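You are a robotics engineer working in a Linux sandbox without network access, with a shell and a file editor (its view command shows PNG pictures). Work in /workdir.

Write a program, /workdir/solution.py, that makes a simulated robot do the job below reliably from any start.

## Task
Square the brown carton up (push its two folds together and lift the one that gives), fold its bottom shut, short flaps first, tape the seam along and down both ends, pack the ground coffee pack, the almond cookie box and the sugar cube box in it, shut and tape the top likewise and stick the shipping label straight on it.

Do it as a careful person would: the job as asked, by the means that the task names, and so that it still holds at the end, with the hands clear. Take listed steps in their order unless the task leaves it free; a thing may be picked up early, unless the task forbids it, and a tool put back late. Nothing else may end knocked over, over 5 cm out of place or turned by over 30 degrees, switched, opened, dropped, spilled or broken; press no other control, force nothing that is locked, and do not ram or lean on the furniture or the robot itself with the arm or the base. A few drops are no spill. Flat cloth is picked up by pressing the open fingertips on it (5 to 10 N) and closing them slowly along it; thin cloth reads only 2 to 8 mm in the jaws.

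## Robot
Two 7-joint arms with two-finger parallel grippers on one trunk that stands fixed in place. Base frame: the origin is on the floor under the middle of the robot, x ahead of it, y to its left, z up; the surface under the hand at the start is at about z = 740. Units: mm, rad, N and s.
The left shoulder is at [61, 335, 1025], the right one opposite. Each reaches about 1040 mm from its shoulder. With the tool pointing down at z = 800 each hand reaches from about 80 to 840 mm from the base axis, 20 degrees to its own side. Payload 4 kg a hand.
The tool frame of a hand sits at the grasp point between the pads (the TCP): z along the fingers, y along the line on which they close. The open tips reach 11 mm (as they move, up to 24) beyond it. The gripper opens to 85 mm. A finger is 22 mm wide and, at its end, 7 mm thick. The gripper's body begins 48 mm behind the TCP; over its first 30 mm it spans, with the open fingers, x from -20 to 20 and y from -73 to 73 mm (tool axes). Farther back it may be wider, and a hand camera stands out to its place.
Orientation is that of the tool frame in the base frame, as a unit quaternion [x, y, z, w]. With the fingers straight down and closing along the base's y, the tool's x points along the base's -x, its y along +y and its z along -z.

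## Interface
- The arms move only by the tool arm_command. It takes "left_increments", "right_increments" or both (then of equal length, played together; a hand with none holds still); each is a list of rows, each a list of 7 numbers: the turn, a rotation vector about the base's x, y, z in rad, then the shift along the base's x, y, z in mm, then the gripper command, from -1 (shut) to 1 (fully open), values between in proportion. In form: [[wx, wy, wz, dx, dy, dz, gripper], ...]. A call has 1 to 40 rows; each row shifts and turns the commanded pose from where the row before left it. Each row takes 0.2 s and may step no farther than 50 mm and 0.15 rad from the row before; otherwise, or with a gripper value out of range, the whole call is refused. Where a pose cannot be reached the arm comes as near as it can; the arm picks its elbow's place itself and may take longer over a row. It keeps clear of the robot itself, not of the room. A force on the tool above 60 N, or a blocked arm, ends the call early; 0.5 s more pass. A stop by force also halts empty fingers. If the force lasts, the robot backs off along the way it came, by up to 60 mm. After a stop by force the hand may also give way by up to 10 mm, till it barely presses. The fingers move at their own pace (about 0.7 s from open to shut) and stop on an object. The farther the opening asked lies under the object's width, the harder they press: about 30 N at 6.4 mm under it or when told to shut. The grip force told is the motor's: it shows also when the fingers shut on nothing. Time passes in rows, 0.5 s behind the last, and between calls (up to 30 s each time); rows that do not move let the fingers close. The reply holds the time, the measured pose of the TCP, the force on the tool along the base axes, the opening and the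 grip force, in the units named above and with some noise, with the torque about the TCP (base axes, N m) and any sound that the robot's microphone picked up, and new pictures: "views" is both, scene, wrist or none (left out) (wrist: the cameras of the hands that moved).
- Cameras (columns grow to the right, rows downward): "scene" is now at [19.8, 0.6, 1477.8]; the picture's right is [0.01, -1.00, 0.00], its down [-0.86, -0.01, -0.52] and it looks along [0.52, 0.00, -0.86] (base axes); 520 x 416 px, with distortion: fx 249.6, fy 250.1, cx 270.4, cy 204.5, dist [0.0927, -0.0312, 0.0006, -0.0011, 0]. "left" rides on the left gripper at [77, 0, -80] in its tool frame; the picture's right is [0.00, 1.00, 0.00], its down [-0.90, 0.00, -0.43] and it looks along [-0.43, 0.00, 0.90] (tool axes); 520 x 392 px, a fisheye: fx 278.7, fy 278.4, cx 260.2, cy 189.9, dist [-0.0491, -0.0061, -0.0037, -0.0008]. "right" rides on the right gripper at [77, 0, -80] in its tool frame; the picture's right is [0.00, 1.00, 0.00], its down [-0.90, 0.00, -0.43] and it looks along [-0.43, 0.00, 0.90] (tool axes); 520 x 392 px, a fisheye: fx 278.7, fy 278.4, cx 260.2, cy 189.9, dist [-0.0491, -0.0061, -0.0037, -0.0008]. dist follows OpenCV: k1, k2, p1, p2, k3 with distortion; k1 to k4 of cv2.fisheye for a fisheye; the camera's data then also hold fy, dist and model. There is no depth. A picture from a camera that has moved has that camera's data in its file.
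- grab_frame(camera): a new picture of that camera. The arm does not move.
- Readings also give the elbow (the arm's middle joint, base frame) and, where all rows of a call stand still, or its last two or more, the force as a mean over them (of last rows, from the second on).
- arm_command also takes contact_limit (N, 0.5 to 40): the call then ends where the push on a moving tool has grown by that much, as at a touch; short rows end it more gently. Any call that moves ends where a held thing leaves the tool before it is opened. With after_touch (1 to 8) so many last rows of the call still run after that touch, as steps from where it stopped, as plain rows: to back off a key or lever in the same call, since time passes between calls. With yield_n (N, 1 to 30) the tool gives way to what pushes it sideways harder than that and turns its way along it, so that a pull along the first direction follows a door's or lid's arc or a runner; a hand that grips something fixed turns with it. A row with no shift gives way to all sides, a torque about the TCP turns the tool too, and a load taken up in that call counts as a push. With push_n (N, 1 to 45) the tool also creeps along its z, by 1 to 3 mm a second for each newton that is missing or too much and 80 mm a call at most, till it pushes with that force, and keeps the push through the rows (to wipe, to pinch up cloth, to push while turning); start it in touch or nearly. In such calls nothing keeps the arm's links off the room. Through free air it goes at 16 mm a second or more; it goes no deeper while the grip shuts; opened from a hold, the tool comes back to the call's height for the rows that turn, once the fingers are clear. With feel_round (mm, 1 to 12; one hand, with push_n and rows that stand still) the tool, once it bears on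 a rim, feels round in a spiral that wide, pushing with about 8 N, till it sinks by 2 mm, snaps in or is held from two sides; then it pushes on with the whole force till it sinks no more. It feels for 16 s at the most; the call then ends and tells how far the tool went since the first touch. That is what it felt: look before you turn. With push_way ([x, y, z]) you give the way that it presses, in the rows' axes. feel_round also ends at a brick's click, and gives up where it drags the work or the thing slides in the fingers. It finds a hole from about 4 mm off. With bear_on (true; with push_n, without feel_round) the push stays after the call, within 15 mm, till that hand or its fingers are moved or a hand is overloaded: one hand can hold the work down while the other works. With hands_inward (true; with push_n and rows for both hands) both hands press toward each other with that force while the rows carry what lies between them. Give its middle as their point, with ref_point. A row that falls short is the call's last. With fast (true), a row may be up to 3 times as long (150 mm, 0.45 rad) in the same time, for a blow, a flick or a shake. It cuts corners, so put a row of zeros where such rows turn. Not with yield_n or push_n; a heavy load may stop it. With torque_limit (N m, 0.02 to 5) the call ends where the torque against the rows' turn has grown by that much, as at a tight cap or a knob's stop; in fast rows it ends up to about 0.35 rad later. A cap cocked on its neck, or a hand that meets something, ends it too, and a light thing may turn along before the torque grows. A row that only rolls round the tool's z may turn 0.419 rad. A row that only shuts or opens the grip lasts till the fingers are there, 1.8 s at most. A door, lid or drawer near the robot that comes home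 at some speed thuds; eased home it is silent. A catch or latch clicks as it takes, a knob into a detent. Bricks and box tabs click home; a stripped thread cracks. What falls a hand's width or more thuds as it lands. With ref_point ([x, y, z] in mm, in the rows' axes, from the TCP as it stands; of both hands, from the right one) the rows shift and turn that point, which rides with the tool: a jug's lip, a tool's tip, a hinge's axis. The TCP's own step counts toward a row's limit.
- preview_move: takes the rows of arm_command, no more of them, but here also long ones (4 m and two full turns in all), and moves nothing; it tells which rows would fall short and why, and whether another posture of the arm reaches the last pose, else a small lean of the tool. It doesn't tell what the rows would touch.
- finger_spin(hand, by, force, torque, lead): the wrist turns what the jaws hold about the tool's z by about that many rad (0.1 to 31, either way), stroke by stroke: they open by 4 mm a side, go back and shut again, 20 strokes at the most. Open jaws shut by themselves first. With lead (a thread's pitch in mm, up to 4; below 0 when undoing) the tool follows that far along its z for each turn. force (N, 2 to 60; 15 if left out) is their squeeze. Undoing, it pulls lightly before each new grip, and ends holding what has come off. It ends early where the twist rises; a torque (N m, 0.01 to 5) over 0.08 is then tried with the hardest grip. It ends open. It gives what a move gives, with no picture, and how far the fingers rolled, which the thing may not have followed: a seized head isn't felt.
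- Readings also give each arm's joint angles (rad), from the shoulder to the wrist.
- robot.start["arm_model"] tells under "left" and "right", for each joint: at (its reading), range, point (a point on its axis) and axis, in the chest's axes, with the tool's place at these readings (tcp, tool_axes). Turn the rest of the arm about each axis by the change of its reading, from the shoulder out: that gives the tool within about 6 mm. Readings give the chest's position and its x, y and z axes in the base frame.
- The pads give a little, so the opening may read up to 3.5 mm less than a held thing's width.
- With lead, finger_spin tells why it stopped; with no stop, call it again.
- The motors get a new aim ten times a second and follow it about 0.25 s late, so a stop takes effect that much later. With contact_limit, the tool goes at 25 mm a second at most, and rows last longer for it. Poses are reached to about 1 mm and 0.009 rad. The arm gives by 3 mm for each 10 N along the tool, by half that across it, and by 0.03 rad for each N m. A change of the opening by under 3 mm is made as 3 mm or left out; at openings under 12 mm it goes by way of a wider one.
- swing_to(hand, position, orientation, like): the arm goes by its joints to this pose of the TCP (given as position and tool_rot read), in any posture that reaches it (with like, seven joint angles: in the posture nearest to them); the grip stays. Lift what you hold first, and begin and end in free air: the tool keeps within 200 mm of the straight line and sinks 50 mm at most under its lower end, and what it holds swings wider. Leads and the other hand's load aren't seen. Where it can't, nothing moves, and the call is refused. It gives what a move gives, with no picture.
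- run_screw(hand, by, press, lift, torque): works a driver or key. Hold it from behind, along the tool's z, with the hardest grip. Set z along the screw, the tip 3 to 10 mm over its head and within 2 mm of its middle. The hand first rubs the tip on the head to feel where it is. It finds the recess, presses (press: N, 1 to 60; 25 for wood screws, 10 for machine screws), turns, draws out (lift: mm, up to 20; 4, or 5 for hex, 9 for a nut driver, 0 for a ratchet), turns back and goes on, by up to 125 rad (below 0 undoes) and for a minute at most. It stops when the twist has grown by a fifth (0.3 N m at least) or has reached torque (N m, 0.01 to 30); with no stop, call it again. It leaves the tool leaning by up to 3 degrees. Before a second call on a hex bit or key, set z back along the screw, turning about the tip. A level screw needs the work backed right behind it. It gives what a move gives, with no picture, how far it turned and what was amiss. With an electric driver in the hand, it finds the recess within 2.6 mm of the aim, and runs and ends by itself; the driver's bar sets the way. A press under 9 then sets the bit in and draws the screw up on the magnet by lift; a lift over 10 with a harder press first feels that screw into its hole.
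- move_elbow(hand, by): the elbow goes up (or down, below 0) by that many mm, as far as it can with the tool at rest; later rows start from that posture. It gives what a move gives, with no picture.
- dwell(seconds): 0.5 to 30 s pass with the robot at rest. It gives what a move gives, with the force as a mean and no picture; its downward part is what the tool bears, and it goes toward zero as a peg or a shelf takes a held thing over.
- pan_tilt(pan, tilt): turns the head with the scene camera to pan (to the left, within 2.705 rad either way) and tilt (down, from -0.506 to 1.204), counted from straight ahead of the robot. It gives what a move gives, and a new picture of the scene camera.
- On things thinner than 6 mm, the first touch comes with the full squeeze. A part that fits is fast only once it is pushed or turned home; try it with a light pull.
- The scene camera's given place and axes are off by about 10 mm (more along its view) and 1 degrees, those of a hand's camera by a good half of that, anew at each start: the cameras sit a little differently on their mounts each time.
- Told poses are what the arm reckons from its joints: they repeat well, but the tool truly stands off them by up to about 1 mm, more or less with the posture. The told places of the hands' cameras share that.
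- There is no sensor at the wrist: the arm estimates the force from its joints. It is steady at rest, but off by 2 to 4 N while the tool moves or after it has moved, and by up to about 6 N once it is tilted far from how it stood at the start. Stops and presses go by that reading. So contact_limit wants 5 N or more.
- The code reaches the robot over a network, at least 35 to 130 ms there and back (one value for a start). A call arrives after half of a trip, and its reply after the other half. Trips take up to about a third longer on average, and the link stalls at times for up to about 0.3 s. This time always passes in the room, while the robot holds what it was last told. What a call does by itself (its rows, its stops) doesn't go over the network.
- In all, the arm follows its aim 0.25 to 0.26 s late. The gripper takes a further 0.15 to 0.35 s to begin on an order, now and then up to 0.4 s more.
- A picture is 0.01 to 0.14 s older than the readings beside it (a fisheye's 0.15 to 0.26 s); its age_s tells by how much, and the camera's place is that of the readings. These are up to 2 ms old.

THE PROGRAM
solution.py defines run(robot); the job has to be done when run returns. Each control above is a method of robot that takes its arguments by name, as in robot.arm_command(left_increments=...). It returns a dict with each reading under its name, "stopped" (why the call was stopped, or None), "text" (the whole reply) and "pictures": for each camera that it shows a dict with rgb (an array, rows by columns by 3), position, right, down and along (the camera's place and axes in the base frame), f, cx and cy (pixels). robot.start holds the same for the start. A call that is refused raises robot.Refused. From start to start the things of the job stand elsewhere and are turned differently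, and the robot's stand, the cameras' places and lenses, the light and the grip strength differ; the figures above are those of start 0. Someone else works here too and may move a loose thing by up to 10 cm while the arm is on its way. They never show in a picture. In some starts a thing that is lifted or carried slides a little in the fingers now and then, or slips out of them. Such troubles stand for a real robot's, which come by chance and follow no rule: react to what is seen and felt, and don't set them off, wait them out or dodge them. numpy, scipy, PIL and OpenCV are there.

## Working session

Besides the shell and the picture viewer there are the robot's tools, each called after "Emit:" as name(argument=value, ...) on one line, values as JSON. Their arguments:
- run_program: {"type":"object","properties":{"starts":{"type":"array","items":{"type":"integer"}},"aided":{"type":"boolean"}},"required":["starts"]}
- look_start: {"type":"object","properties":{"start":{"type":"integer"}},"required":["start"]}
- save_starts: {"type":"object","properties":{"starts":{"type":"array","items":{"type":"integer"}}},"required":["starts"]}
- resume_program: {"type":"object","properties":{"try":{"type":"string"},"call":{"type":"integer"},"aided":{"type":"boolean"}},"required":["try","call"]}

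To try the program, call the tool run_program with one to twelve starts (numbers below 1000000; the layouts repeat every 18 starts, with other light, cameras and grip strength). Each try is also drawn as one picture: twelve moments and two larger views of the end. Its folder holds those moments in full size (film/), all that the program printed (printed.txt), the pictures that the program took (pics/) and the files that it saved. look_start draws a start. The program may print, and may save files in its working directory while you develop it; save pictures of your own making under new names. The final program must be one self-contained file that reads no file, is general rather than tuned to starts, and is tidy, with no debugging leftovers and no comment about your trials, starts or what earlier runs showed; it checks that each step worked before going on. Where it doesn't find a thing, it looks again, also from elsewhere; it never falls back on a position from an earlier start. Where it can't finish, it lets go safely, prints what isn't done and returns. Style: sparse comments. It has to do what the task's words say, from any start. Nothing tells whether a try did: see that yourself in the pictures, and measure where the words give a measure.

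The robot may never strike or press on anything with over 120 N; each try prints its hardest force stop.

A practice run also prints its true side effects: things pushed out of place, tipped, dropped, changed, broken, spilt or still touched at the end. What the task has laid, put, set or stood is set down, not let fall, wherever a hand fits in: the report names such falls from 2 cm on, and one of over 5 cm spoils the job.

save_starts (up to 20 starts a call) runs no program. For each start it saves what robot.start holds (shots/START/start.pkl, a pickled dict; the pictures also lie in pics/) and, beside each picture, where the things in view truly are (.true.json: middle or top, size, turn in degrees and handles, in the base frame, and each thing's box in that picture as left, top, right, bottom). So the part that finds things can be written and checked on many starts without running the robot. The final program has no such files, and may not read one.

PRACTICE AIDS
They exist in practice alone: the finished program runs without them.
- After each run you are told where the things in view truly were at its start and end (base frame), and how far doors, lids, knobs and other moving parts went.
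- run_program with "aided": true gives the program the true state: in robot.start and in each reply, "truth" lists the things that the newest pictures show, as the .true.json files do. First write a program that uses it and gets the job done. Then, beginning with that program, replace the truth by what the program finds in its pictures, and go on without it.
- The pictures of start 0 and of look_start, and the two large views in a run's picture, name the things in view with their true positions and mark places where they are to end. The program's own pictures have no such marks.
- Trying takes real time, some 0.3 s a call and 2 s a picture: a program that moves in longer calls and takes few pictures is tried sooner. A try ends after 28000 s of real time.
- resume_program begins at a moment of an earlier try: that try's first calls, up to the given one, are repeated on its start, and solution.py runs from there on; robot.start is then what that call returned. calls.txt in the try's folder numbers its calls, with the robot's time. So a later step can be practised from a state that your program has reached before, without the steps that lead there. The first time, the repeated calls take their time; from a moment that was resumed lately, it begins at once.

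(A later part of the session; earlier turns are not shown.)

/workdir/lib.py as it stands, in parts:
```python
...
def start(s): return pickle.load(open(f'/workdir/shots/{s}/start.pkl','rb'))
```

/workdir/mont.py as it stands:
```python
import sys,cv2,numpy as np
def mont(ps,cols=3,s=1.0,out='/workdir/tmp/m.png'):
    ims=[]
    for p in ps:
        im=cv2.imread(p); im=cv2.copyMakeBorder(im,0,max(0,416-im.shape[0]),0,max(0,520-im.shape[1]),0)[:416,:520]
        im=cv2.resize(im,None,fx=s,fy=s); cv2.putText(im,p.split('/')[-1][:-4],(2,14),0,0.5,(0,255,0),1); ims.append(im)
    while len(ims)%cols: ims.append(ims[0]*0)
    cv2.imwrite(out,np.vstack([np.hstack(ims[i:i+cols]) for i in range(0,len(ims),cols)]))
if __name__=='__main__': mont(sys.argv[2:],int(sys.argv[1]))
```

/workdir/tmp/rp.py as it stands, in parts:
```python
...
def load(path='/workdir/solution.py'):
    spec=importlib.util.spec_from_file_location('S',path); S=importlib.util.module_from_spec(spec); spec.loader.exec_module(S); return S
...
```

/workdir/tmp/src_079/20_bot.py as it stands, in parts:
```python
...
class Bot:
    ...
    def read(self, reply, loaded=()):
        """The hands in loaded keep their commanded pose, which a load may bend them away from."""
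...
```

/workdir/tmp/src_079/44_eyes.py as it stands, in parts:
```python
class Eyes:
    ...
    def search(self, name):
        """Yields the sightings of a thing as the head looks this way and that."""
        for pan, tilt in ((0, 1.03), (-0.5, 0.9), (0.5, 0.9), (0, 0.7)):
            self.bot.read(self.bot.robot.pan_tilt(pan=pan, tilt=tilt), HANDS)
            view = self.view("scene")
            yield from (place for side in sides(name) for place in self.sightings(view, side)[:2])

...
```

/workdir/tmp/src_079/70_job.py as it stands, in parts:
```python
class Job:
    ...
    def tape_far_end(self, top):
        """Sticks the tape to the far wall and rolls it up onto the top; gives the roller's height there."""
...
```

View /workdir/tmp/m.png

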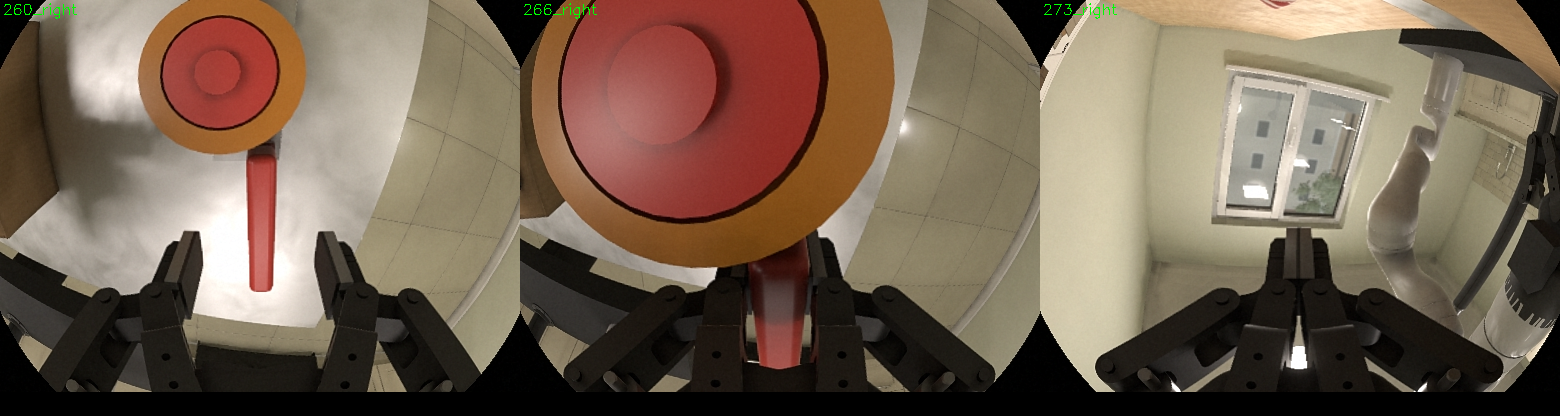

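```bash
cd /workdir && cat > tmp/sw.py <<'EOF'
import glob,re,os,json
for d in sorted(glob.glob('/workdir/runs/0[3-7]*_start*')):
    f=d+'/log.txt'
    if not os.path.exists(f): continue
    L=open(f).read().split('\n')
    for i,l in enumerate(L):
        if l.startswith('   posture right'):
            prev=[x for x in L[max(0,i-8):i] if x.startswith('#')]
            nxt=[x for x in L[i:i+14] if x.startswith('#')]
            if nxt and re.search(r'tape_far_end|lower_gun',nxt[0]):
                n=sum('swing' in x.split()[1] for x in nxt[:4])
                q=[x for x in L[max(0,i-8):i] if x.startswith('        q')]
                print(os.path.basename(d),nxt[0].split()[1].split(':')[0],l.strip()[14:80],'|',q[-1].split('|')[1].split()[0] if q else '', 'REF' if any('REFUSED' in x for x in L[i:i+8]) else '')
EOF
python3 tmp/sw.py | cut -c1-190 | tail -40; grep -c "tape_far_end.*" runs/0[3-7]*/log.txt | awk -F: '$2>0' | wc -l
python3 - <<'EOF'
import glob,re
for d in sorted(glob.glob('/workdir/runs/0[5-7][2479]_start3*')):
    c=[l.split() for l in open(d+'/calls.txt') if l.strip()]
    s=''.join({'arm_command':'a','grab_frame':'G','swing_to':'S'}.get(x[3],'o') for x in c if len(x)>3)
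    m=[(c[k.start()][0],k.group(1)) for k in re.finditer(r'GaaaaG(?=(aS+))',s)]
    pr=open(d+'/printed.txt').read().count('slipped')
    if m or pr: print(d[-12:],m,'slips',pr)
EOF
```

```text
035_start59 tape_far_end -1.00 -> 0.46 [-0.69  1.24 -1.2   0.76 -0.47  1.75 -1.13] | -0.45,0.57,-0.16,1.10,0.09,1.48,0.24 REF
041_start55 tape_far_end 0.03 -> 0.28 [-0.69  1.26 -1.2   0.73 -0.48  1.89 -1.13] | -1.43,0.56,-1.23,1.50,0.53,1.46,0.30 REF
041_start55 tape_far_end -1.00 -> 0.28 [-0.69  1.26 -1.2   0.73 -0.48  1.89 -1.13] | -0.81,0.67,-0.59,0.89,0.09,2.05,0.18 REF
041_start6 tape_far_end 0.04 -> 0.04 [-0.82  1.02 -1.5   0.92  0.11  1.54 -1.4 ] | -0.84,0.72,-1.02,1.13,0.60,1.59,0.13 
041_start9 tape_far_end -1.00 -> -1.00 None | -0.40,0.58,-0.38,1.11,0.21,1.48,0.09 
042_start6 tape_far_end 0.04 -> 0.04 [-0.79  0.92 -1.2   0.9  -0.16  1.54 -1.25] | -0.82,0.68,-0.93,1.15,0.53,1.55,0.17 
042_start9 tape_far_end -1.00 -> -1.00 None | -0.71,0.87,-1.34,1.08,0.85,1.72,-0.31 
043_start207 tape_far_end 0.05 -> 0.05 [-0.68  0.93 -1.2   0.83 -0.12  1.57 -1.28] | -0.69,0.79,-1.14,1.10,0.70,1.64,-0.20 
046_start233 tape_far_end -1.00 -> -1.00 None | -1.13,0.94,-1.31,1.51,0.91,1.40,-0.04 
046_start239 tape_far_end -1.00 -> 0.34 [-0.6   1.38 -1.2   0.58 -0.38  1.85 -1.09] | -0.09,0.67,0.48,1.38,-0.31,1.17,0.52 REF
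046_start240 tape_far_end 0.01 -> 0.02 [-0.84  0.88 -1.2   0.99 -0.19  1.5  -1.24] | -0.76,0.73,-0.71,1.39,0.48,1.20,0.17 
046_start240 tape_far_end 0.02 -> 0.02 [-0.84  1.09 -1.5   1.05  0.21  1.41 -1.37] | -0.96,0.99,-1.30,1.38,0.95,1.46,-0.15 
046_start243 tape_far_end -1.00 -> 0.35 [-0.54  1.36 -1.5   0.48 -0.18  1.82 -1.29] | -0.27,0.64,-0.11,1.38,0.07,1.13,0.19 REF
047_start221 tape_far_end -1.00 -> 0.46 [-0.66  1.22 -1.2   0.7  -0.42  1.75 -1.16] | -0.48,0.65,-0.19,1.36,0.12,1.14,0.20 REF
047_start221 tape_far_end -1.00 -> 0.45 [-0.64  1.33 -1.2   0.69 -0.35  1.78 -1.08] | -0.18,0.64,0.31,1.39,-0.20,1.14,0.45 REF
047_start232 tape_far_end -1.00 -> -1.00 None | -1.22,0.83,-1.18,1.57,0.80,1.29,-0.01 
047_start233 tape_far_end -1.00 -> -1.00 None | -1.13,0.94,-1.31,1.52,0.92,1.41,-0.03 
048_start257 tape_far_end 0.06 -> 0.06 [-0.77  1.11 -1.5   1.03  0.19  1.42 -1.36] | -0.77,0.77,-0.75,1.34,0.53,1.24,-0.06 
048_start261 tape_far_end -1.00 -> 0.39 [-0.64  1.29 -1.2   0.57 -0.46  1.83 -1.18] | -0.26,0.64,-0.08,1.38,0.05,1.13,0.20 REF
053_start270 tape_far_end -1.00 -> -1.00 None | -1.24,0.78,-1.36,1.85,0.81,1.24,-0.31 
053_start271 tape_far_end 0.01 -> 0.03 [-0.6   1.47 -1.5   0.43 -0.14  2.02 -1.21] | -1.46,1.08,-1.65,1.75,1.08,1.56,-0.19 
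053_start276 tape_far_end -1.00 -> 0.35 [-0.63  1.35 -1.5   0.56 -0.19  1.85 -1.28] | -0.77,0.72,-0.71,1.41,0.48,1.19,0.17 REF
053_start286 tape_far_end -1.00 -> 0.32 [-0.65  1.35 -1.5   0.55 -0.18  1.87 -1.28] | -1.06,0.63,-0.77,1.60,0.48,1.11,0.25 REF
053_start287 tape_far_end 0.00 -> 0.34 [-0.68  1.35 -1.5   0.7  -0.23  1.83 -1.26] | -1.10,0.87,-1.19,1.51,0.82,1.32,0.08 REF
060_start1 lower_gun 0.05 -> 0.32 [-1.43  0.55 -1.2   1.53  0.52  1.42  0.3 ] | -1.12,1.06,-0.90,1.26,-0.53,2.00,-0.70 
060_start2 tape_far_end -1.00 -> -1.00 None | -1.11,0.32,-1.16,2.16,0.38,0.90,-0.27 
060_start2 tape_far_end -1.00 -> -1.00 None | -0.54,1.03,-1.23,0.87,-0.00,2.05,-0.82 
060_start2 lower_gun -0.01 -> 0.04 [-1.4  -0.   -1.2   1.92 -0.01  1.22  0.2 ] | -0.53,1.04,-1.23,0.86,-0.02,2.05,-0.84 REF
060_start2 tape_far_end -1.00 -> -1.00 None | -1.11,0.30,-1.13,2.16,0.36,0.88,-0.26 
060_start2 tape_far_end -1.00 -> -1.00 None | -0.54,1.03,-1.22,0.85,-0.03,2.05,-0.84 
060_start2 lower_gun -0.01 -> 0.05 [-1.37  0.02 -1.2   1.91  0.01  1.22  0.16] | -0.54,1.06,-1.27,0.84,-0.01,2.05,-0.89 REF
060_start2 tape_far_end -1.00 -> -1.00 None | -1.09,0.32,-1.13,2.15,0.37,0.89,-0.28 
060_start2 tape_far_end -1.00 -> -1.00 None | -0.54,1.07,-1.33,0.85,0.06,2.05,-0.89 
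060_start2 lower_gun -0.01 -> 0.11 [-1.54  0.14 -1.5   1.9   0.15  1.23 -0.02] | -0.55,1.10,-1.39,0.84,0.07,2.05,-0.93 REF
078_start333 tape_far_end -1.00 -> 0.33 [-0.62  1.37 -1.5   0.48 -0.2   1.85 -1.29] | -0.43,0.68,-0.28,1.32,0.19,1.17,0.59 REF
81
054_start301 [] slips 1
054_start305 [('88', 'aS')] slips 1
054_start306 [('292', 'aS')] slips 0
054_start308 [] slips 1
054_start311 [('92', 'aS')] slips 0
062_start312 [('123', 'aS'), ('269', 'aS')] slips 1
062_start322 [('224', 'aS')] slips 0
062_start323 [] slips 1
077_start324 [] slips 1
077_start325 [('228', 'aS')] slips 0
077_start330 [('87', 'aS')] slips 0
077_start333 [('85', 'aS')] slips 0
079_start336 [('250', 'aS')] slips 0
079_start340 [('333', 'aS'), ('446', 'aS')] slips 3
079_start341 [('90', 'aSS'), ('220', 'aSS')] slips 0
079_start351 [('82', 'aS')] slips 0
```

```bash
cd /workdir && python3 - <<'EOF'
import re
d='/workdir/runs/079_start340'
c=[l.split() for l in open(d+'/calls.txt') if l.strip()]
c=[x for x in c if len(x)>3]
out=[];t=0
for x in c:
    k={'arm_command':'a','grab_frame':'G','swing_to':'S'}.get(x[3],'o')
    n=int(x[0]); dt=float(x[1])-t; t=float(x[1])
    if 75<=n<=215 or 322<=n<=470: out.append((f'\n{n}@{t:.0f} ' if n%20==0 or n in(75,322) else '')+(k if k=='G' else f'{k}{dt:.1f}'))
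print(' '.join(out))
EOF
ls runs/079_start340/pics | grep png | sort -V | sed 's/.png//;s/_right/r/;s/_left/l/;s/_scene/s/' | tr '\n' ' '
```

```text
75@187 G a2.1 a1.8 a3.5 a2.8 
80@202 a4.5 a1.0 a1.0 a3.1 a3.6 S1.8 a1.0 G a2.6 a4.1 a2.2 a2.3 a1.4 G a2.5 G a2.2 a2.5 a2.8 a2.1 
100@238 G a3.2 G a2.1 a5.0 a1.9 G a2.4 o1.0 G a5.3 G a5.2 a1.1 a2.5 a2.6 a5.9 a0.8 S5.3 a0.8 
120@290 a6.1 a3.0 a1.4 a1.9 G a2.0 a2.2 S1.1 a1.2 a1.2 a2.5 a2.5 a5.0 a3.0 a7.7 a2.8 a1.3 a2.4 G a3.8 
140@335 G a1.4 a2.5 S3.2 a0.8 a4.3 a2.2 a2.3 a1.4 G a2.6 G a2.2 a2.5 a2.6 a1.9 G a3.2 G a2.2 
160@375 a5.2 a2.3 G a3.2 G a2.0 S7.0 a1.4 a1.2 a2.5 a2.6 a5.9 a0.8 S9.5 a0.7 a6.2 a2.6 a2.1 a1.9 G 
180@431 a3.5 a1.9 a2.5 a2.5 a5.6 a3.1 a7.2 a3.0 a1.5 a2.4 G a2.1 a1.2 a2.5 S2.7 a0.9 G a2.4 a4.3 a2.2 
200@481 a2.3 a1.4 G a3.3 G a2.4 a2.5 a2.6 a1.9 G a4.7 a2.6 G a2.3 a1.2 a1.1 
322@735 a4.9 a1.0 a4.2 G a2.6 a4.3 a2.2 a2.3 a1.4 G a2.8 G a2.4 a2.7 a2.5 a2.1 G a2.0 
340@769 S1.5 a3.4 a0.7 a2.4 G a2.4 a1.9 a1.1 a1.2 a1.3 a2.7 a2.8 a1.0 a0.7 a1.7 a3.0 a1.7 G a9.1 a0.8 
360@810 a2.9 a1.4 a2.6 a2.0 a1.1 a1.2 a1.1 a1.2 a2.5 a2.0 a1.5 a1.2 a3.2 G a1.9 a3.9 a3.6 G a2.3 o1.1 
380@844 G a5.4 G a4.2 a1.2 a2.5 a2.6 a5.9 a2.2 a6.1 a2.9 a1.3 a2.0 G a2.1 a2.2 S2.0 a1.2 a1.2 a2.5 
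400@894 a2.7 a4.8 a3.3 a7.4 a2.8 a1.4 a2.3 G a2.0 a1.2 a2.4 S3.2 a1.0 G a2.6 a4.4 a2.2 a2.3 a1.4 G 
420@942 a2.8 G a2.4 a2.5 a2.6 a2.1 G a3.4 a1.4 a0.9 S3.3 a0.9 a1.6 a1.1 a2.0 a1.3 G a6.9 G a2.4 
440@981 a4.4 a2.1 a2.4 a1.3 G a2.5 G a2.2 a2.5 a2.8 a1.9 G a2.7 S1.3 a4.0 a0.8 a3.3 G a2.3 a1.2 
460@1016 a1.1 a1.2 a1.1 a1.2 a2.7 a2.8 a1.0 a0.7 a3.6 a1.7 G
000l 000r 000s 007l 008r 009s 012l 014l 017l 019l 023r 026r 029l 030r 036l 037r 040l 041r 058r 083r 091r 097r 111r 118l 120r 126r 128r 133r 135s 136s 138r 153r 169r 172r 182l 184r 189r 191r 196r 198r 215r 227r 234r 240l 242r 248r 251r 262r 279r 282r 283r 302r 308r 312r 318r 323r 324r 326r 333r 338r 339r 342l 348l 354l 355l 357r 362r 371r 377l 379r 384r 393r 406r 423r 427r 429s 430s 432r 443r 458r 464r 471l 473r 478r 488r 490r 497l 499r 504r 512r 525r 542r 544r 545r 548l 554l 564r 575r 586r 
```

View /workdir/runs/079_start340/film.png

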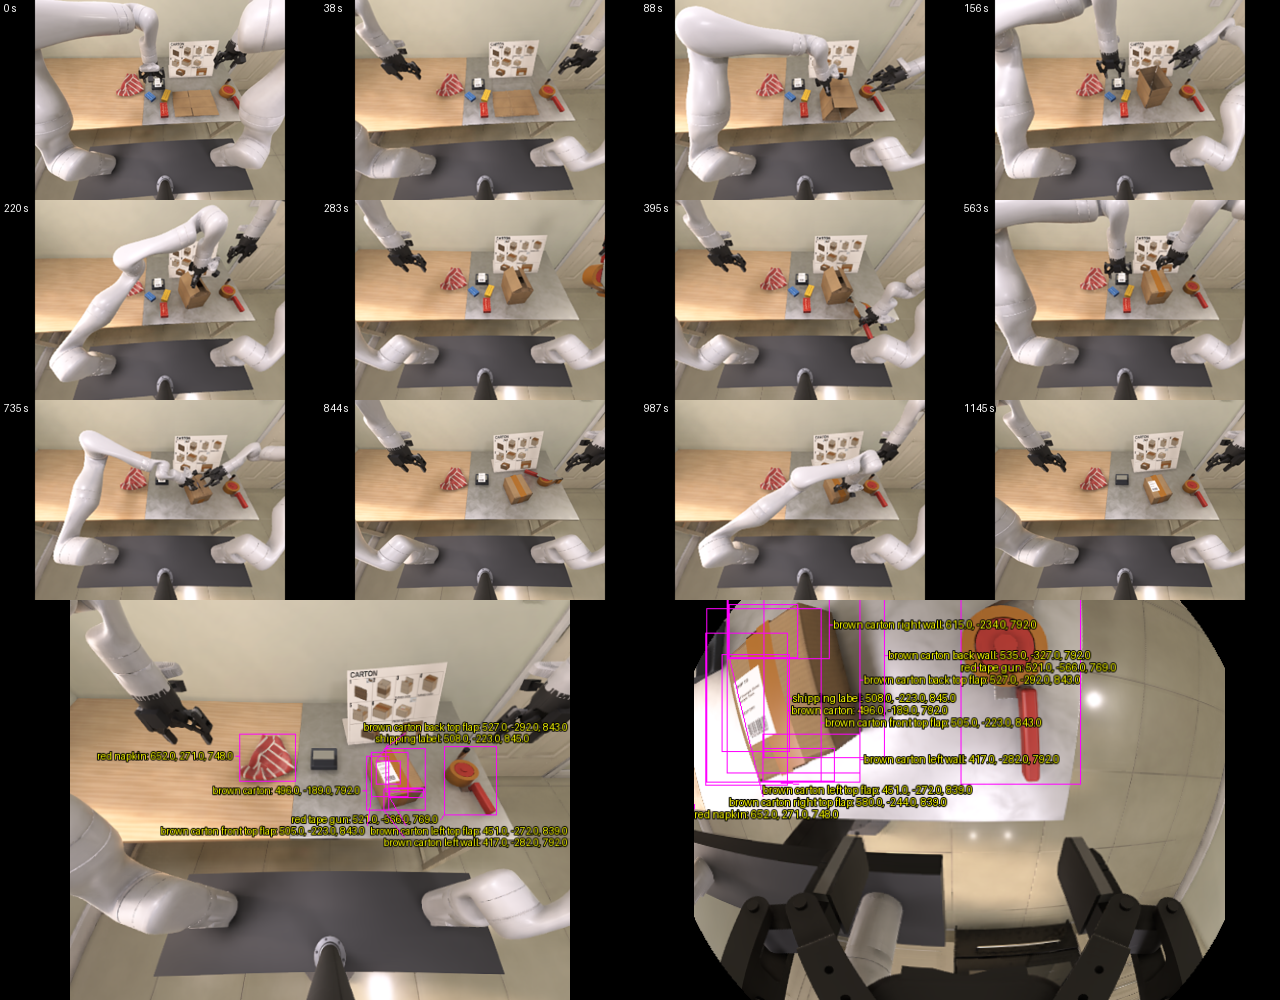

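```bash
cd /workdir && P=runs/079_start340/pics; python3 - <<'EOF'
import sys,cv2,numpy as np,json
P='/workdir/runs/079_start340/pics/'
ns=[126,128,189,191,248,251,384,393,406,423,478,504]
ims=[]
for n in ns:
    im=cv2.resize(cv2.imread(P+f'{n}_right.png'),None,fx=.62,fy=.62); cv2.putText(im,str(n),(2,14),0,0.5,(0,255,0),1); ims.append(im)
    d=json.load(open(P+f'{n}_right.json')); print(n,d['position'],np.round(d['along'],2))
cv2.imwrite('/workdir/tmp/m.png',np.vstack([np.hstack(ims[i:i+4]) for i in range(0,12,4)]))
EOF
grep -n "def gun" -A22 src/44_eyes.py; grep -n "tape gun" src/30_shapes.py src/42_looks.py | cut -c1-250
```

```text
126 [529.6, -580.4, 1001.0] [-0.43 -0.04 -0.9 ]
128 [479.3, -506.9, 1133.7] [-0.58  0.5  -0.65]
189 [539.3, -579.7, 999.9] [-0.43 -0.05 -0.9 ]
191 [494.0, -504.4, 1118.5] [-0.66  0.49 -0.57]
248 [546.2, -578.4, 1001.2] [-0.43 -0.04 -0.9 ]
251 [659.5, -291.2, 980.9] [-0.24  0.87  0.42]
384 [548.1, -579.2, 1000.6] [-0.43 -0.05 -0.9 ]
393 [674.4, -301.5, 916.2] [-0.3   0.86  0.42]
406 [619.7, -318.6, 974.3] [-0.3   0.88  0.36]
423 [484.5, -528.9, 987.7] [-0.38  0.86  0.34]
478 [556.4, -578.6, 1000.1] [-0.43 -0.05 -0.9 ]
504 [557.5, -577.5, 1000.1] [-0.43 -0.05 -0.9 ]
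139:    def gun(self):
140-        gun, sharpness = gun_in_hand(self.view("right"))
141-        dbg_gun(self.bot, gun, sharpness)
142-        return gun if sharpness > 0.55 else None
src/30_shapes.py:14:    "tape gun": [drum(33, 10, 56, 0, 58, 8), block(60, 154, -63, -15, 0, 58), block(-153, -20, -29, -5, 0, 50)],
src/42_looks.py:21:    "tape gun": [("red", 1, block(-152, -26, -27.5, -6.5, 14, 44)), ("orange", 1, drum(36, 10, 54, 5, 53, 24)), ("red", 1, drum(36, 10, 37, 54, 54, 24))],
src/42_looks.py:31:        **{name: range(0, 360, 10) for name in ("tape gun", "upturned gun")}, **{name: range(0, 180, 10) for name in GOODS}}
src/42_looks.py:35:    return (name, "upturned gun") if name == "tape gun" else (name,)
```

View /workdir/tmp/m.png

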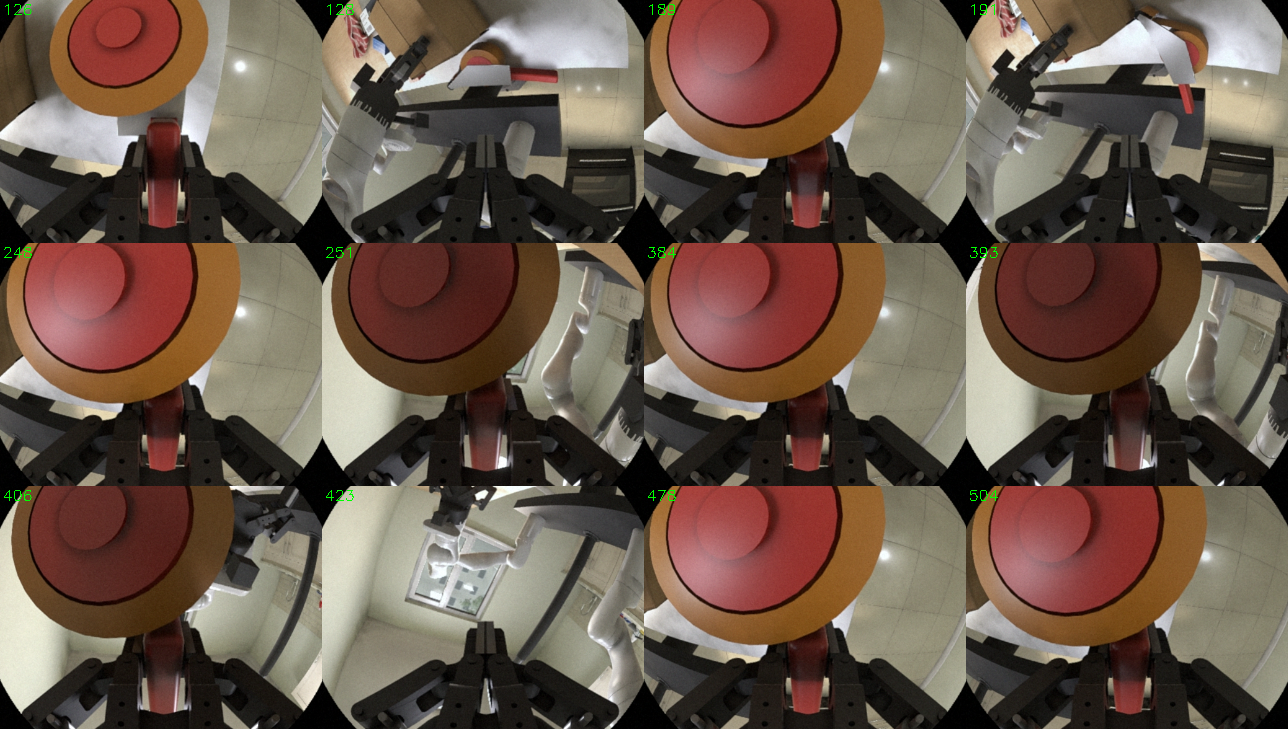

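```bash
cd /workdir && python3 - <<'EOF'
import glob,re,json,numpy as np
for d in ['054_start301','054_start302','054_start305','054_start308','062_start312','062_start323','077_start324','079_start340']:
    d='/workdir/runs/'+d
    c=[l.split() for l in open(d+'/calls.txt') if l.strip()]; c=[x for x in c if len(x)>3]
    s=''.join({'arm_command':'a','grab_frame':'G','swing_to':'S'}.get(x[3],'o') for x in c)
    ps=sorted(glob.glob(d+'/pics/*_right.json'),key=lambda p:int(p.split('/')[-1].split('_')[0]))
    J=[json.load(open(p)) for p in ps]
    print(d[-12:],open(d+'/printed.txt').read()[:110].replace('\n',' | '))
    for i in range(len(J)-1):
        p=J[i]['position']
        if abs(p[2]-1000.3)<2 and J[i]['along'][2]<-.88 and p[1]<-300 and abs(J[i-1]['position'][2]-961)<3:
            print('    ',ps[i].split('/')[-1][:3],np.round(p),'->',np.round(J[i+1]['position']),np.round(J[i+1]['along'],2))
EOF
grep -l "left the tool" runs/0[3-7]*/log.txt | head -40 | while read f; do grep -H "left the tool" $f | grep -v "move_gun\|drops" | cut -c1-150 | head -3; done | sed 's#runs/##;s#/log.txt##' | head -30
```

```text
054_start301 The taping was broken off: the held thing slipped out. | 
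     124 [ 536. -459. 1001.] -> [ 600. -440. 1147.] [-0.54  0.46 -0.7 ]
     134 [ 435. -388. 1001.] -> [ 534. -458.  959.] [-0.42 -0.09 -0.9 ]
     158 [ 535. -460. 1001.] -> [ 636. -274. 1054.] [-0.22  0.96 -0.18]
     327 [ 536. -460. 1000.] -> [ 618. -189.  986.] [-0.29  0.94 -0.18]
054_start302 The taping was broken off: the tape gun isn't to be found. | Stopped: the tape gun isn't to be found. Not done: 
054_start305 The taping was broken off: the held thing slipped out. | 
     117 [ 571. -542. 1001.] -> [ 654. -264.  982.] [-0.33  0.84  0.43]
     276 [ 571. -543. 1000.] -> [ 543. -499. 1103.] [-0.65  0.26 -0.71]
     286 [ 603. -472. 1000.] -> [ 572. -543.  962.] [-0.42 -0.09 -0.9 ]
     309 [ 573. -543. 1001.] -> [ 670. -260.  915.] [-0.3   0.85  0.43]
054_start308 Stopped: the carton slipped from between the hands. Not done: standing it bottom up, folding the bottom, tapin
062_start312 The taping was broken off: the held thing slipped out. | 
     123 [ 624. -507. 1000.] -> [ 624. -507. 1170.] [-0.42 -0.07 -0.9 ]
     133 [ 651. -564. 1001.] -> [ 625. -506.  961.] [-0.42 -0.07 -0.91]
     158 [ 625. -506. 1001.] -> [ 670. -256.  981.] [-0.28  0.86  0.43]
     319 [ 628. -506. 1000.] -> [ 682. -250.  915.] [-0.32  0.85  0.43]
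062_start323 The taping was broken off: the held thing slipped out. | Stopped: the tape gun isn't to be found. Not done: tapi
     128 [ 570. -542. 1001.] -> [ 635. -278. 1056.] [-0.23  0.95 -0.19]
     277 [ 569. -544. 1002.] -> [ 636. -450. 1109.] [-0.33  0.86 -0.38]
077_start324 The taping was broken off: the held thing slipped out. | 
     126 [ 492. -484. 1001.] -> [ 642. -271. 1055.] [-0.24  0.95 -0.19]
     223 [ 504. -484. 1001.] -> [ 640. -274. 1054.] [-0.26  0.95 -0.18]
     365 [ 503. -486. 1001.] -> [ 631. -200.  987.] [-0.3   0.94 -0.18]
079_start340 The taping was broken off: the held thing slipped out. | The taping was broken off: the held thing slipped out. | 
     126 [ 530. -580. 1001.] -> [ 479. -507. 1134.] [-0.58  0.5  -0.65]
     189 [ 539. -580. 1000.] -> [ 494. -504. 1118.] [-0.66  0.49 -0.57]
     248 [ 546. -578. 1001.] -> [ 660. -291.  981.] [-0.24  0.87  0.42]
     384 [ 548. -579. 1001.] -> [ 674. -302.  916.] [-0.3   0.86  0.42]
     478 [ 556. -579. 1000.] -> [ 556. -578.  962.] [-0.43 -0.05 -0.9 ]
     504 [ 558. -578. 1000.] -> [ 676. -292.  914.] [-0.32  0.84  0.43]
032_start0:#58 carry:1130 t=109 |l 486,-94,873 F1,-2,-3 w60 |r 553,-291,873 F-2,0,1 w59 STOP row 3 (left hand): the held thing left the t
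032_start0:#111 tape:1260 t=202 |l 423,-208,948 F-1,0,-2 w85 |r 546,-192,1114 F0,0,-3 w22 STOP row 3 (left hand): the held thing left the
032_start0:#147 carry:1126 t=272 |l 465,-37,985 F1,-2,-2 w61 |r 474,-222,984 F-1,-1,-1 w59 STOP row 26 (right hand): the held thing left 
032_start1:#51 carry:1130 t=101 |l 485,-95,873 F1,-1,-0 w60 |r 552,-291,872 F2,0,2 w60 STOP row 3 (left hand): the held thing left the to
032_start1:#78 shut:1180 t=160 |l 464,-186,934 F-1,1,3 w60 |r 490,-258,954 F0,-4,6 w61 STOP row 9 (left hand): the held thing left the to
032_start1:#104 tape:1260 t=203 |l 406,-210,948 F1,-2,1 w85 |r 528,-191,1120 F2,1,-2 w22 STOP row 3 (left hand): the held thing left the 
032_start12:#88 carry:1130 t=176 |l 485,-95,872 F-1,-1,-2 w60 |r 553,-292,873 F-1,-1,-2 w60 STOP row 3 (left hand): the held thing left t
032_start12:#137 tape:1260 t=260 |l 418,-212,950 F3,-1,-1 w85 |r 539,-190,1123 F1,-1,-7 w22 STOP row 3 (left hand): the held thing left t
032_start12:#178 carry:1130 t=342 |l 420,-124,828 F4,-1,-1 w60 |r 500,-316,829 F-1,0,-3 w60 STOP row 3 (left hand): the held thing left t
032_start13:#43 carry:1130 t=99 |l 484,-95,872 F-1,-2,2 w60 |r 554,-292,873 F-0,-2,3 w60 STOP row 3 (left hand): the held thing left the 
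032_start13:#99 tape:1260 t=193 |l 420,-207,950 F0,1,1 w85 |r 543,-191,1114 F1,-3,2 w22 STOP row 3 (left hand): the held thing left the t
032_start13:#137 carry:1126 t=266 |l 468,-36,988 F-1,-0,3 w60 |r 476,-223,986 F0,-6,2 w60 STOP row 29 (left hand): the held thing left th
032_start15:#50 carry:1130 t=90 |l 485,-96,873 F-0,0,4 w60 |r 553,-291,872 F-1,-0,2 w60 STOP row 3 (left hand): the held thing left the t
032_start15:#109 tape:1260 t=196 |l 408,-221,949 F-0,-2,1 w85 |r 530,-202,1114 F-0,-2,-1 w22 STOP row 3 (left hand): the held thing left 
032_start15:#150 carry:1130 t=274 |l 458,-119,828 F-0,-1,2 w59 |r 503,-320,829 F-0,-2,0 w59 STOP row 3 (right hand): the held thing left 
032_start2:#36 square:1092 t=60 |l 464,19,950 F0,-0,0 w50 |r 458,-43,962 F0,-1,1 w50 STOP row 5 (left hand): the held thing left the tool
032_start2:#59 carry:1130 t=115 |l 432,-25,872 F-0,-1,-0 w60 |r 538,-202,872 F-0,0,-3 w60 STOP row 3 (right hand): the held thing left th
032_start2:#115 tape:1260 t=216 |l 378,-162,952 F1,-2,0 w85 |r 499,-122,1114 F-0,1,-4 w22 STOP row 3 (left hand): the held thing left the
032_start3:#62 carry:1130 t=128 |l 497,-94,872 F2,-0,-2 w60 |r 561,-292,873 F0,2,-0 w60 STOP row 3 (left hand): the held thing left the t
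032_start3:#114 tape:1260 t=226 |l 418,-220,948 F-0,1,1 w85 |r 536,-195,1125 F2,2,-2 w22 STOP row 3 (left hand): the held thing left the 
032_start3:#146 carry:1126 t=289 |l 461,-34,980 F2,2,-2 w60 |r 470,-223,982 F2,-1,1 w60 STOP row 21 (left hand): the held thing left the 
032_start5:#54 carry:1130 t=107 |l 556,-87,872 F-1,-0,0 w59 |r 605,-288,872 F1,-1,2 w59 STOP row 3 (left hand): the held thing left the t
032_start5:#82 shut:1180 t=156 |l 523,-161,929 F-0,-1,1 w60 |r 551,-273,975 F0,-2,2 w60 STOP row 5 (right hand): the held thing left the 
032_start6:#54 carry:1130 t=114 |l 546,-97,872 F1,-1,1 w60 |r 596,-298,872 F-2,1,1 w59 STOP row 3 (left hand): the held thing left the to
032_start6:#103 tape:1260 t=200 |l 466,-203,948 F2,-1,1 w85 |r 585,-185,1123 F1,2,-2 w22 STOP row 2 (left hand): the held thing left the 
032_start6:#140 carry:1130 t=280 |l 491,-120,828 F2,1,0 w60 |r 548,-319,828 F1,0,1 w59 STOP row 3 (left hand): the held thing left the to
032_start8:#62 carry:1130 t=109 |l 484,-94,873 F1,-1,-1 w60 |r 553,-293,873 F-4,-0,-1 w60 STOP row 3 (left hand): the held thing left the
032_start8:#118 tape:1260 t=212 |l 419,-212,950 F1,0,-2 w85 |r 544,-196,1119 F-4,2,-5 w22 STOP row 3 (left hand): the held thing left the
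032_start8:#154 carry:1130 t=282 |l 431,-150,828 F1,-1,-1 w59 |r 488,-350,828 F-4,-1,-2 w59 STOP row 3 (right hand): the held thing left 
034_start64:#62 carry:1610 t=155 |l 485,-94,874 F-0,-3,0 w60 |r 553,-292,873 F-1,-1,-1 w60 STOP row 3 (left hand): the held thing left th
```

```bash
cd /workdir && sed -n 1,66p src/30_shapes.py | cut -c1-220; grep -n "def cloth" -B1 -A10 src/44_eyes.py; grep -n "def survey" -A26 src/44_eyes.py
```

```text
def block(a0, a1, b0, b1, z0, z1):
    return vec(*itertools.product((a0, a1), (b0, b1), (z0, z1)))


def drum(a, b, r, z0, z1, n=16):
    return vec(*[(a + r * cosd(t), b + r * sind(t), z) for t in np.arange(n) * 360 / n for z in (z0, z1)])


GOODS = {"ground coffee pack": (115, 58, 40), "almond cookie box": (110, 52, 38), "sugar cube box": (85, 55, 30)}
BULK = {
    "flat carton": [block(-100, 241, -121, 121, 0, 10)],
    "tape gun": [drum(33, 10, 56, 0, 58, 8), block(60, 154, -63, -15, 0, 58), block(-153, -20, -29, -5, 0, 50)],
    "label": [block(-25, 86, -60, 60, 0, 77), block(-51, 0, -30, 30, 70, 77)],
    "leaflet": [np.vstack([block(0, 193, -210, 210, 0, 25), block(180, 193, -210, 210, 0, 265)])],
    "open carton": [np.vstack([block(-104, 104, -74, 74, 0, 178), block(-104, 104, -128, 128, 150, 165)])],
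    **{name: [block(-a / 2, a / 2, -b / 2, b / 2, 0, c)] for name, (a, b, c) in GOODS.items()},
}


def middle(name, place):
    return place.at(70 * (name == "flat carton"), 0)


def outline(a0, a1, b0, b1, z, spacing=25):
    a, b = (np.linspace(lo, hi, int((hi - lo) / spacing) + 2) for lo, hi in ((a0, a1), (b0, b1)))
    return vec(*[(i, j, z) for i in a for j in (b0, b1)], *[(i, j, z) for j in b[1:-1] for i in (a0, a1)])


def filled(a0, a1, b0, b1, z, spacing=25):
    a, b = (np.linspace(lo, hi, int((hi - lo) / spacing) + 2) for lo, hi in ((a0, a1), (b0, b1)))
    return vec(*itertools.product(a, b, [z]))


def footprint(size, z=12):
    return filled(-size[0] / 2, size[0] / 2, -size[1] / 2, size[1] / 2, z)


def hand_points(pose):
    """Points on the hand's hull: fingers, knuckles, camera and wrist."""
    p, R, opening = pose
    w = opening / 2
    cuts = ((0, -11, 11, w + 7), (30, -11, 11, w + 12), (35, -20, 20, w + 17), (60, -20, 20, min(73, w + 40)), (95, -20, 20, min(73, w + 61)),
            (105, -58, 97, 22), (145, -58, 97, 22), (145, -45, 45, 45), (215, -45, 45, 45), (285, -45, 45, 45))
    points = np.vstack([outline(x0, x1, -y, y, tip(opening) - back, 45) for back, x0, x1, y in cuts])
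    return p + points @ R.T


class Room:
    """The things on the table, as obstacles."""

    def __init__(self, places):
        self.planes = [ConvexHull(place.put(part)).equations for name, place in places.items() for part in BULK[name]]

    def gap(self, points):
        """The least distance of each set of points (the last but one axis) from the things."""
        return np.min([(points @ e[:, :3].T + e[:, 3]).max(-1).min(-1) for e in self.planes], 0)


def ground(places):
    """A function for how deep points lie within the part of the table that the things show to be there."""
    feet = [place.put(block(-60, 200, -50, 50, 0, 0) if name == "flat carton" else np.vstack(BULK[name])) for name, place in places.items()]
    e = ConvexHull(np.vstack(feet)[:, :2]).equations
    return lambda points: -(points[..., :2] @ e[:, :2].T + e[:, 2]).max(-1)
56-
57:    def cloth(self, points):
58-        """The share of the points on the table at which the head's camera saw the red of the napkin."""
59-        return float((self.overview.mounted(self.error["scene"]).sample(points, self.overview.maps["red"]) > 0).mean())
60-
61-    def search(self, name):
62-        """Yields the sightings of a thing as the head looks this way and that."""
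63-        for pan, tilt in ((0, 1.03), (-0.5, 0.9), (0.5, 0.9), (0, 0.7)):
64-            self.bot.read(self.bot.robot.pan_tilt(pan=pan, tilt=tilt), HANDS)
65-            view = self.view("scene")
66-            yield from (place for side in sides(name) for place in self.sightings(view, side)[:2])
67-
38:    def survey(self):
39-        for h in HANDS:
40-            self.view(h)
41-        self.overview = self.view("scene")
42-        self.rough = {name: place for name in LOOKS if name in BULK for place in self.sightings(self.overview, name)[:1]}
43-        return dict(self.rough)
44-
45-    def align(self, places):
46-        """Corrects the head's camera by the places that the hands' cameras found, and gives the leaflet's place as it then shows."""
47-        pairs = [(middle(n, self.rough[n]), middle(n, p)) for n, p in places.items() if n in self.rough and n != "leaflet"]
48-        rough, exact = np.moveaxis(vec(*pairs) + Z * 25, 1, 0)
49-        pixels = self.overview.project(rough)
50-
51-        def misfit(error):
52-            return np.append((self.overview.mounted(error).project(exact) - pixels) / 0.7, error / (8, 8, 15, 1, 1, 1))
53-        self.error["scene"] = least_squares(misfit, np.zeros(6), loss="cauchy", f_scale=2).x
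54-        dbg("   scene", self.error["scene"], "%.1f" % np.abs(misfit(self.error["scene"])[:-6]).max())
55-        return next(iter(self.sightings(self.overview.mounted(self.error["scene"]), "leaflet")), None)
56-
57-    def cloth(self, points):
58-        """The share of the points on the table at which the head's camera saw the red of the napkin."""
59-        return float((self.overview.mounted(self.error["scene"]).sample(points, self.overview.maps["red"]) > 0).mean())
60-
61-    def search(self, name):
62-        """Yields the sightings of a thing as the head looks this way and that."""
63-        for pan, tilt in ((0, 1.03), (-0.5, 0.9), (0.5, 0.9), (0, 0.7)):
64-            self.bot.read(self.bot.robot.pan_tilt(pan=pan, tilt=tilt), HANDS)
```

```bash
cd /workdir && P=runs/079_start345; python3 mont.py 3 $P/pics/009_scene.png $P/film/11_123s.png runs/077_start327/film/04*.png; ls runs/077_start327/film; ls shots | sort -n | tr '\n' ' ' | cut -c1-300
```

```text
00_0s.png
01_25s.png
02_63s.png
03_87s.png
04_115s.png
05_157s.png
06_234s.png
07_293s.png
08_363s.png
09_450s.png
10_623s.png
11_730s.png
0 1 2 3 4 5 6 7 8 9 10 11 12 13 14 15 16 17 18 19 20 21 22 23 24 25 26 27 28 29 30 31 32 33 34 35 36 37 38 39 40 41 42 43 44 45 46 47 48 49 50 51 52 53 58 76 94 112 130 148 166 184 202 5000 5001 5002 5003 5004 5005 5006 5007 5008 5009 5010 5011 5012 5013 5014 5015 5016 5017 5018 5019 
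```

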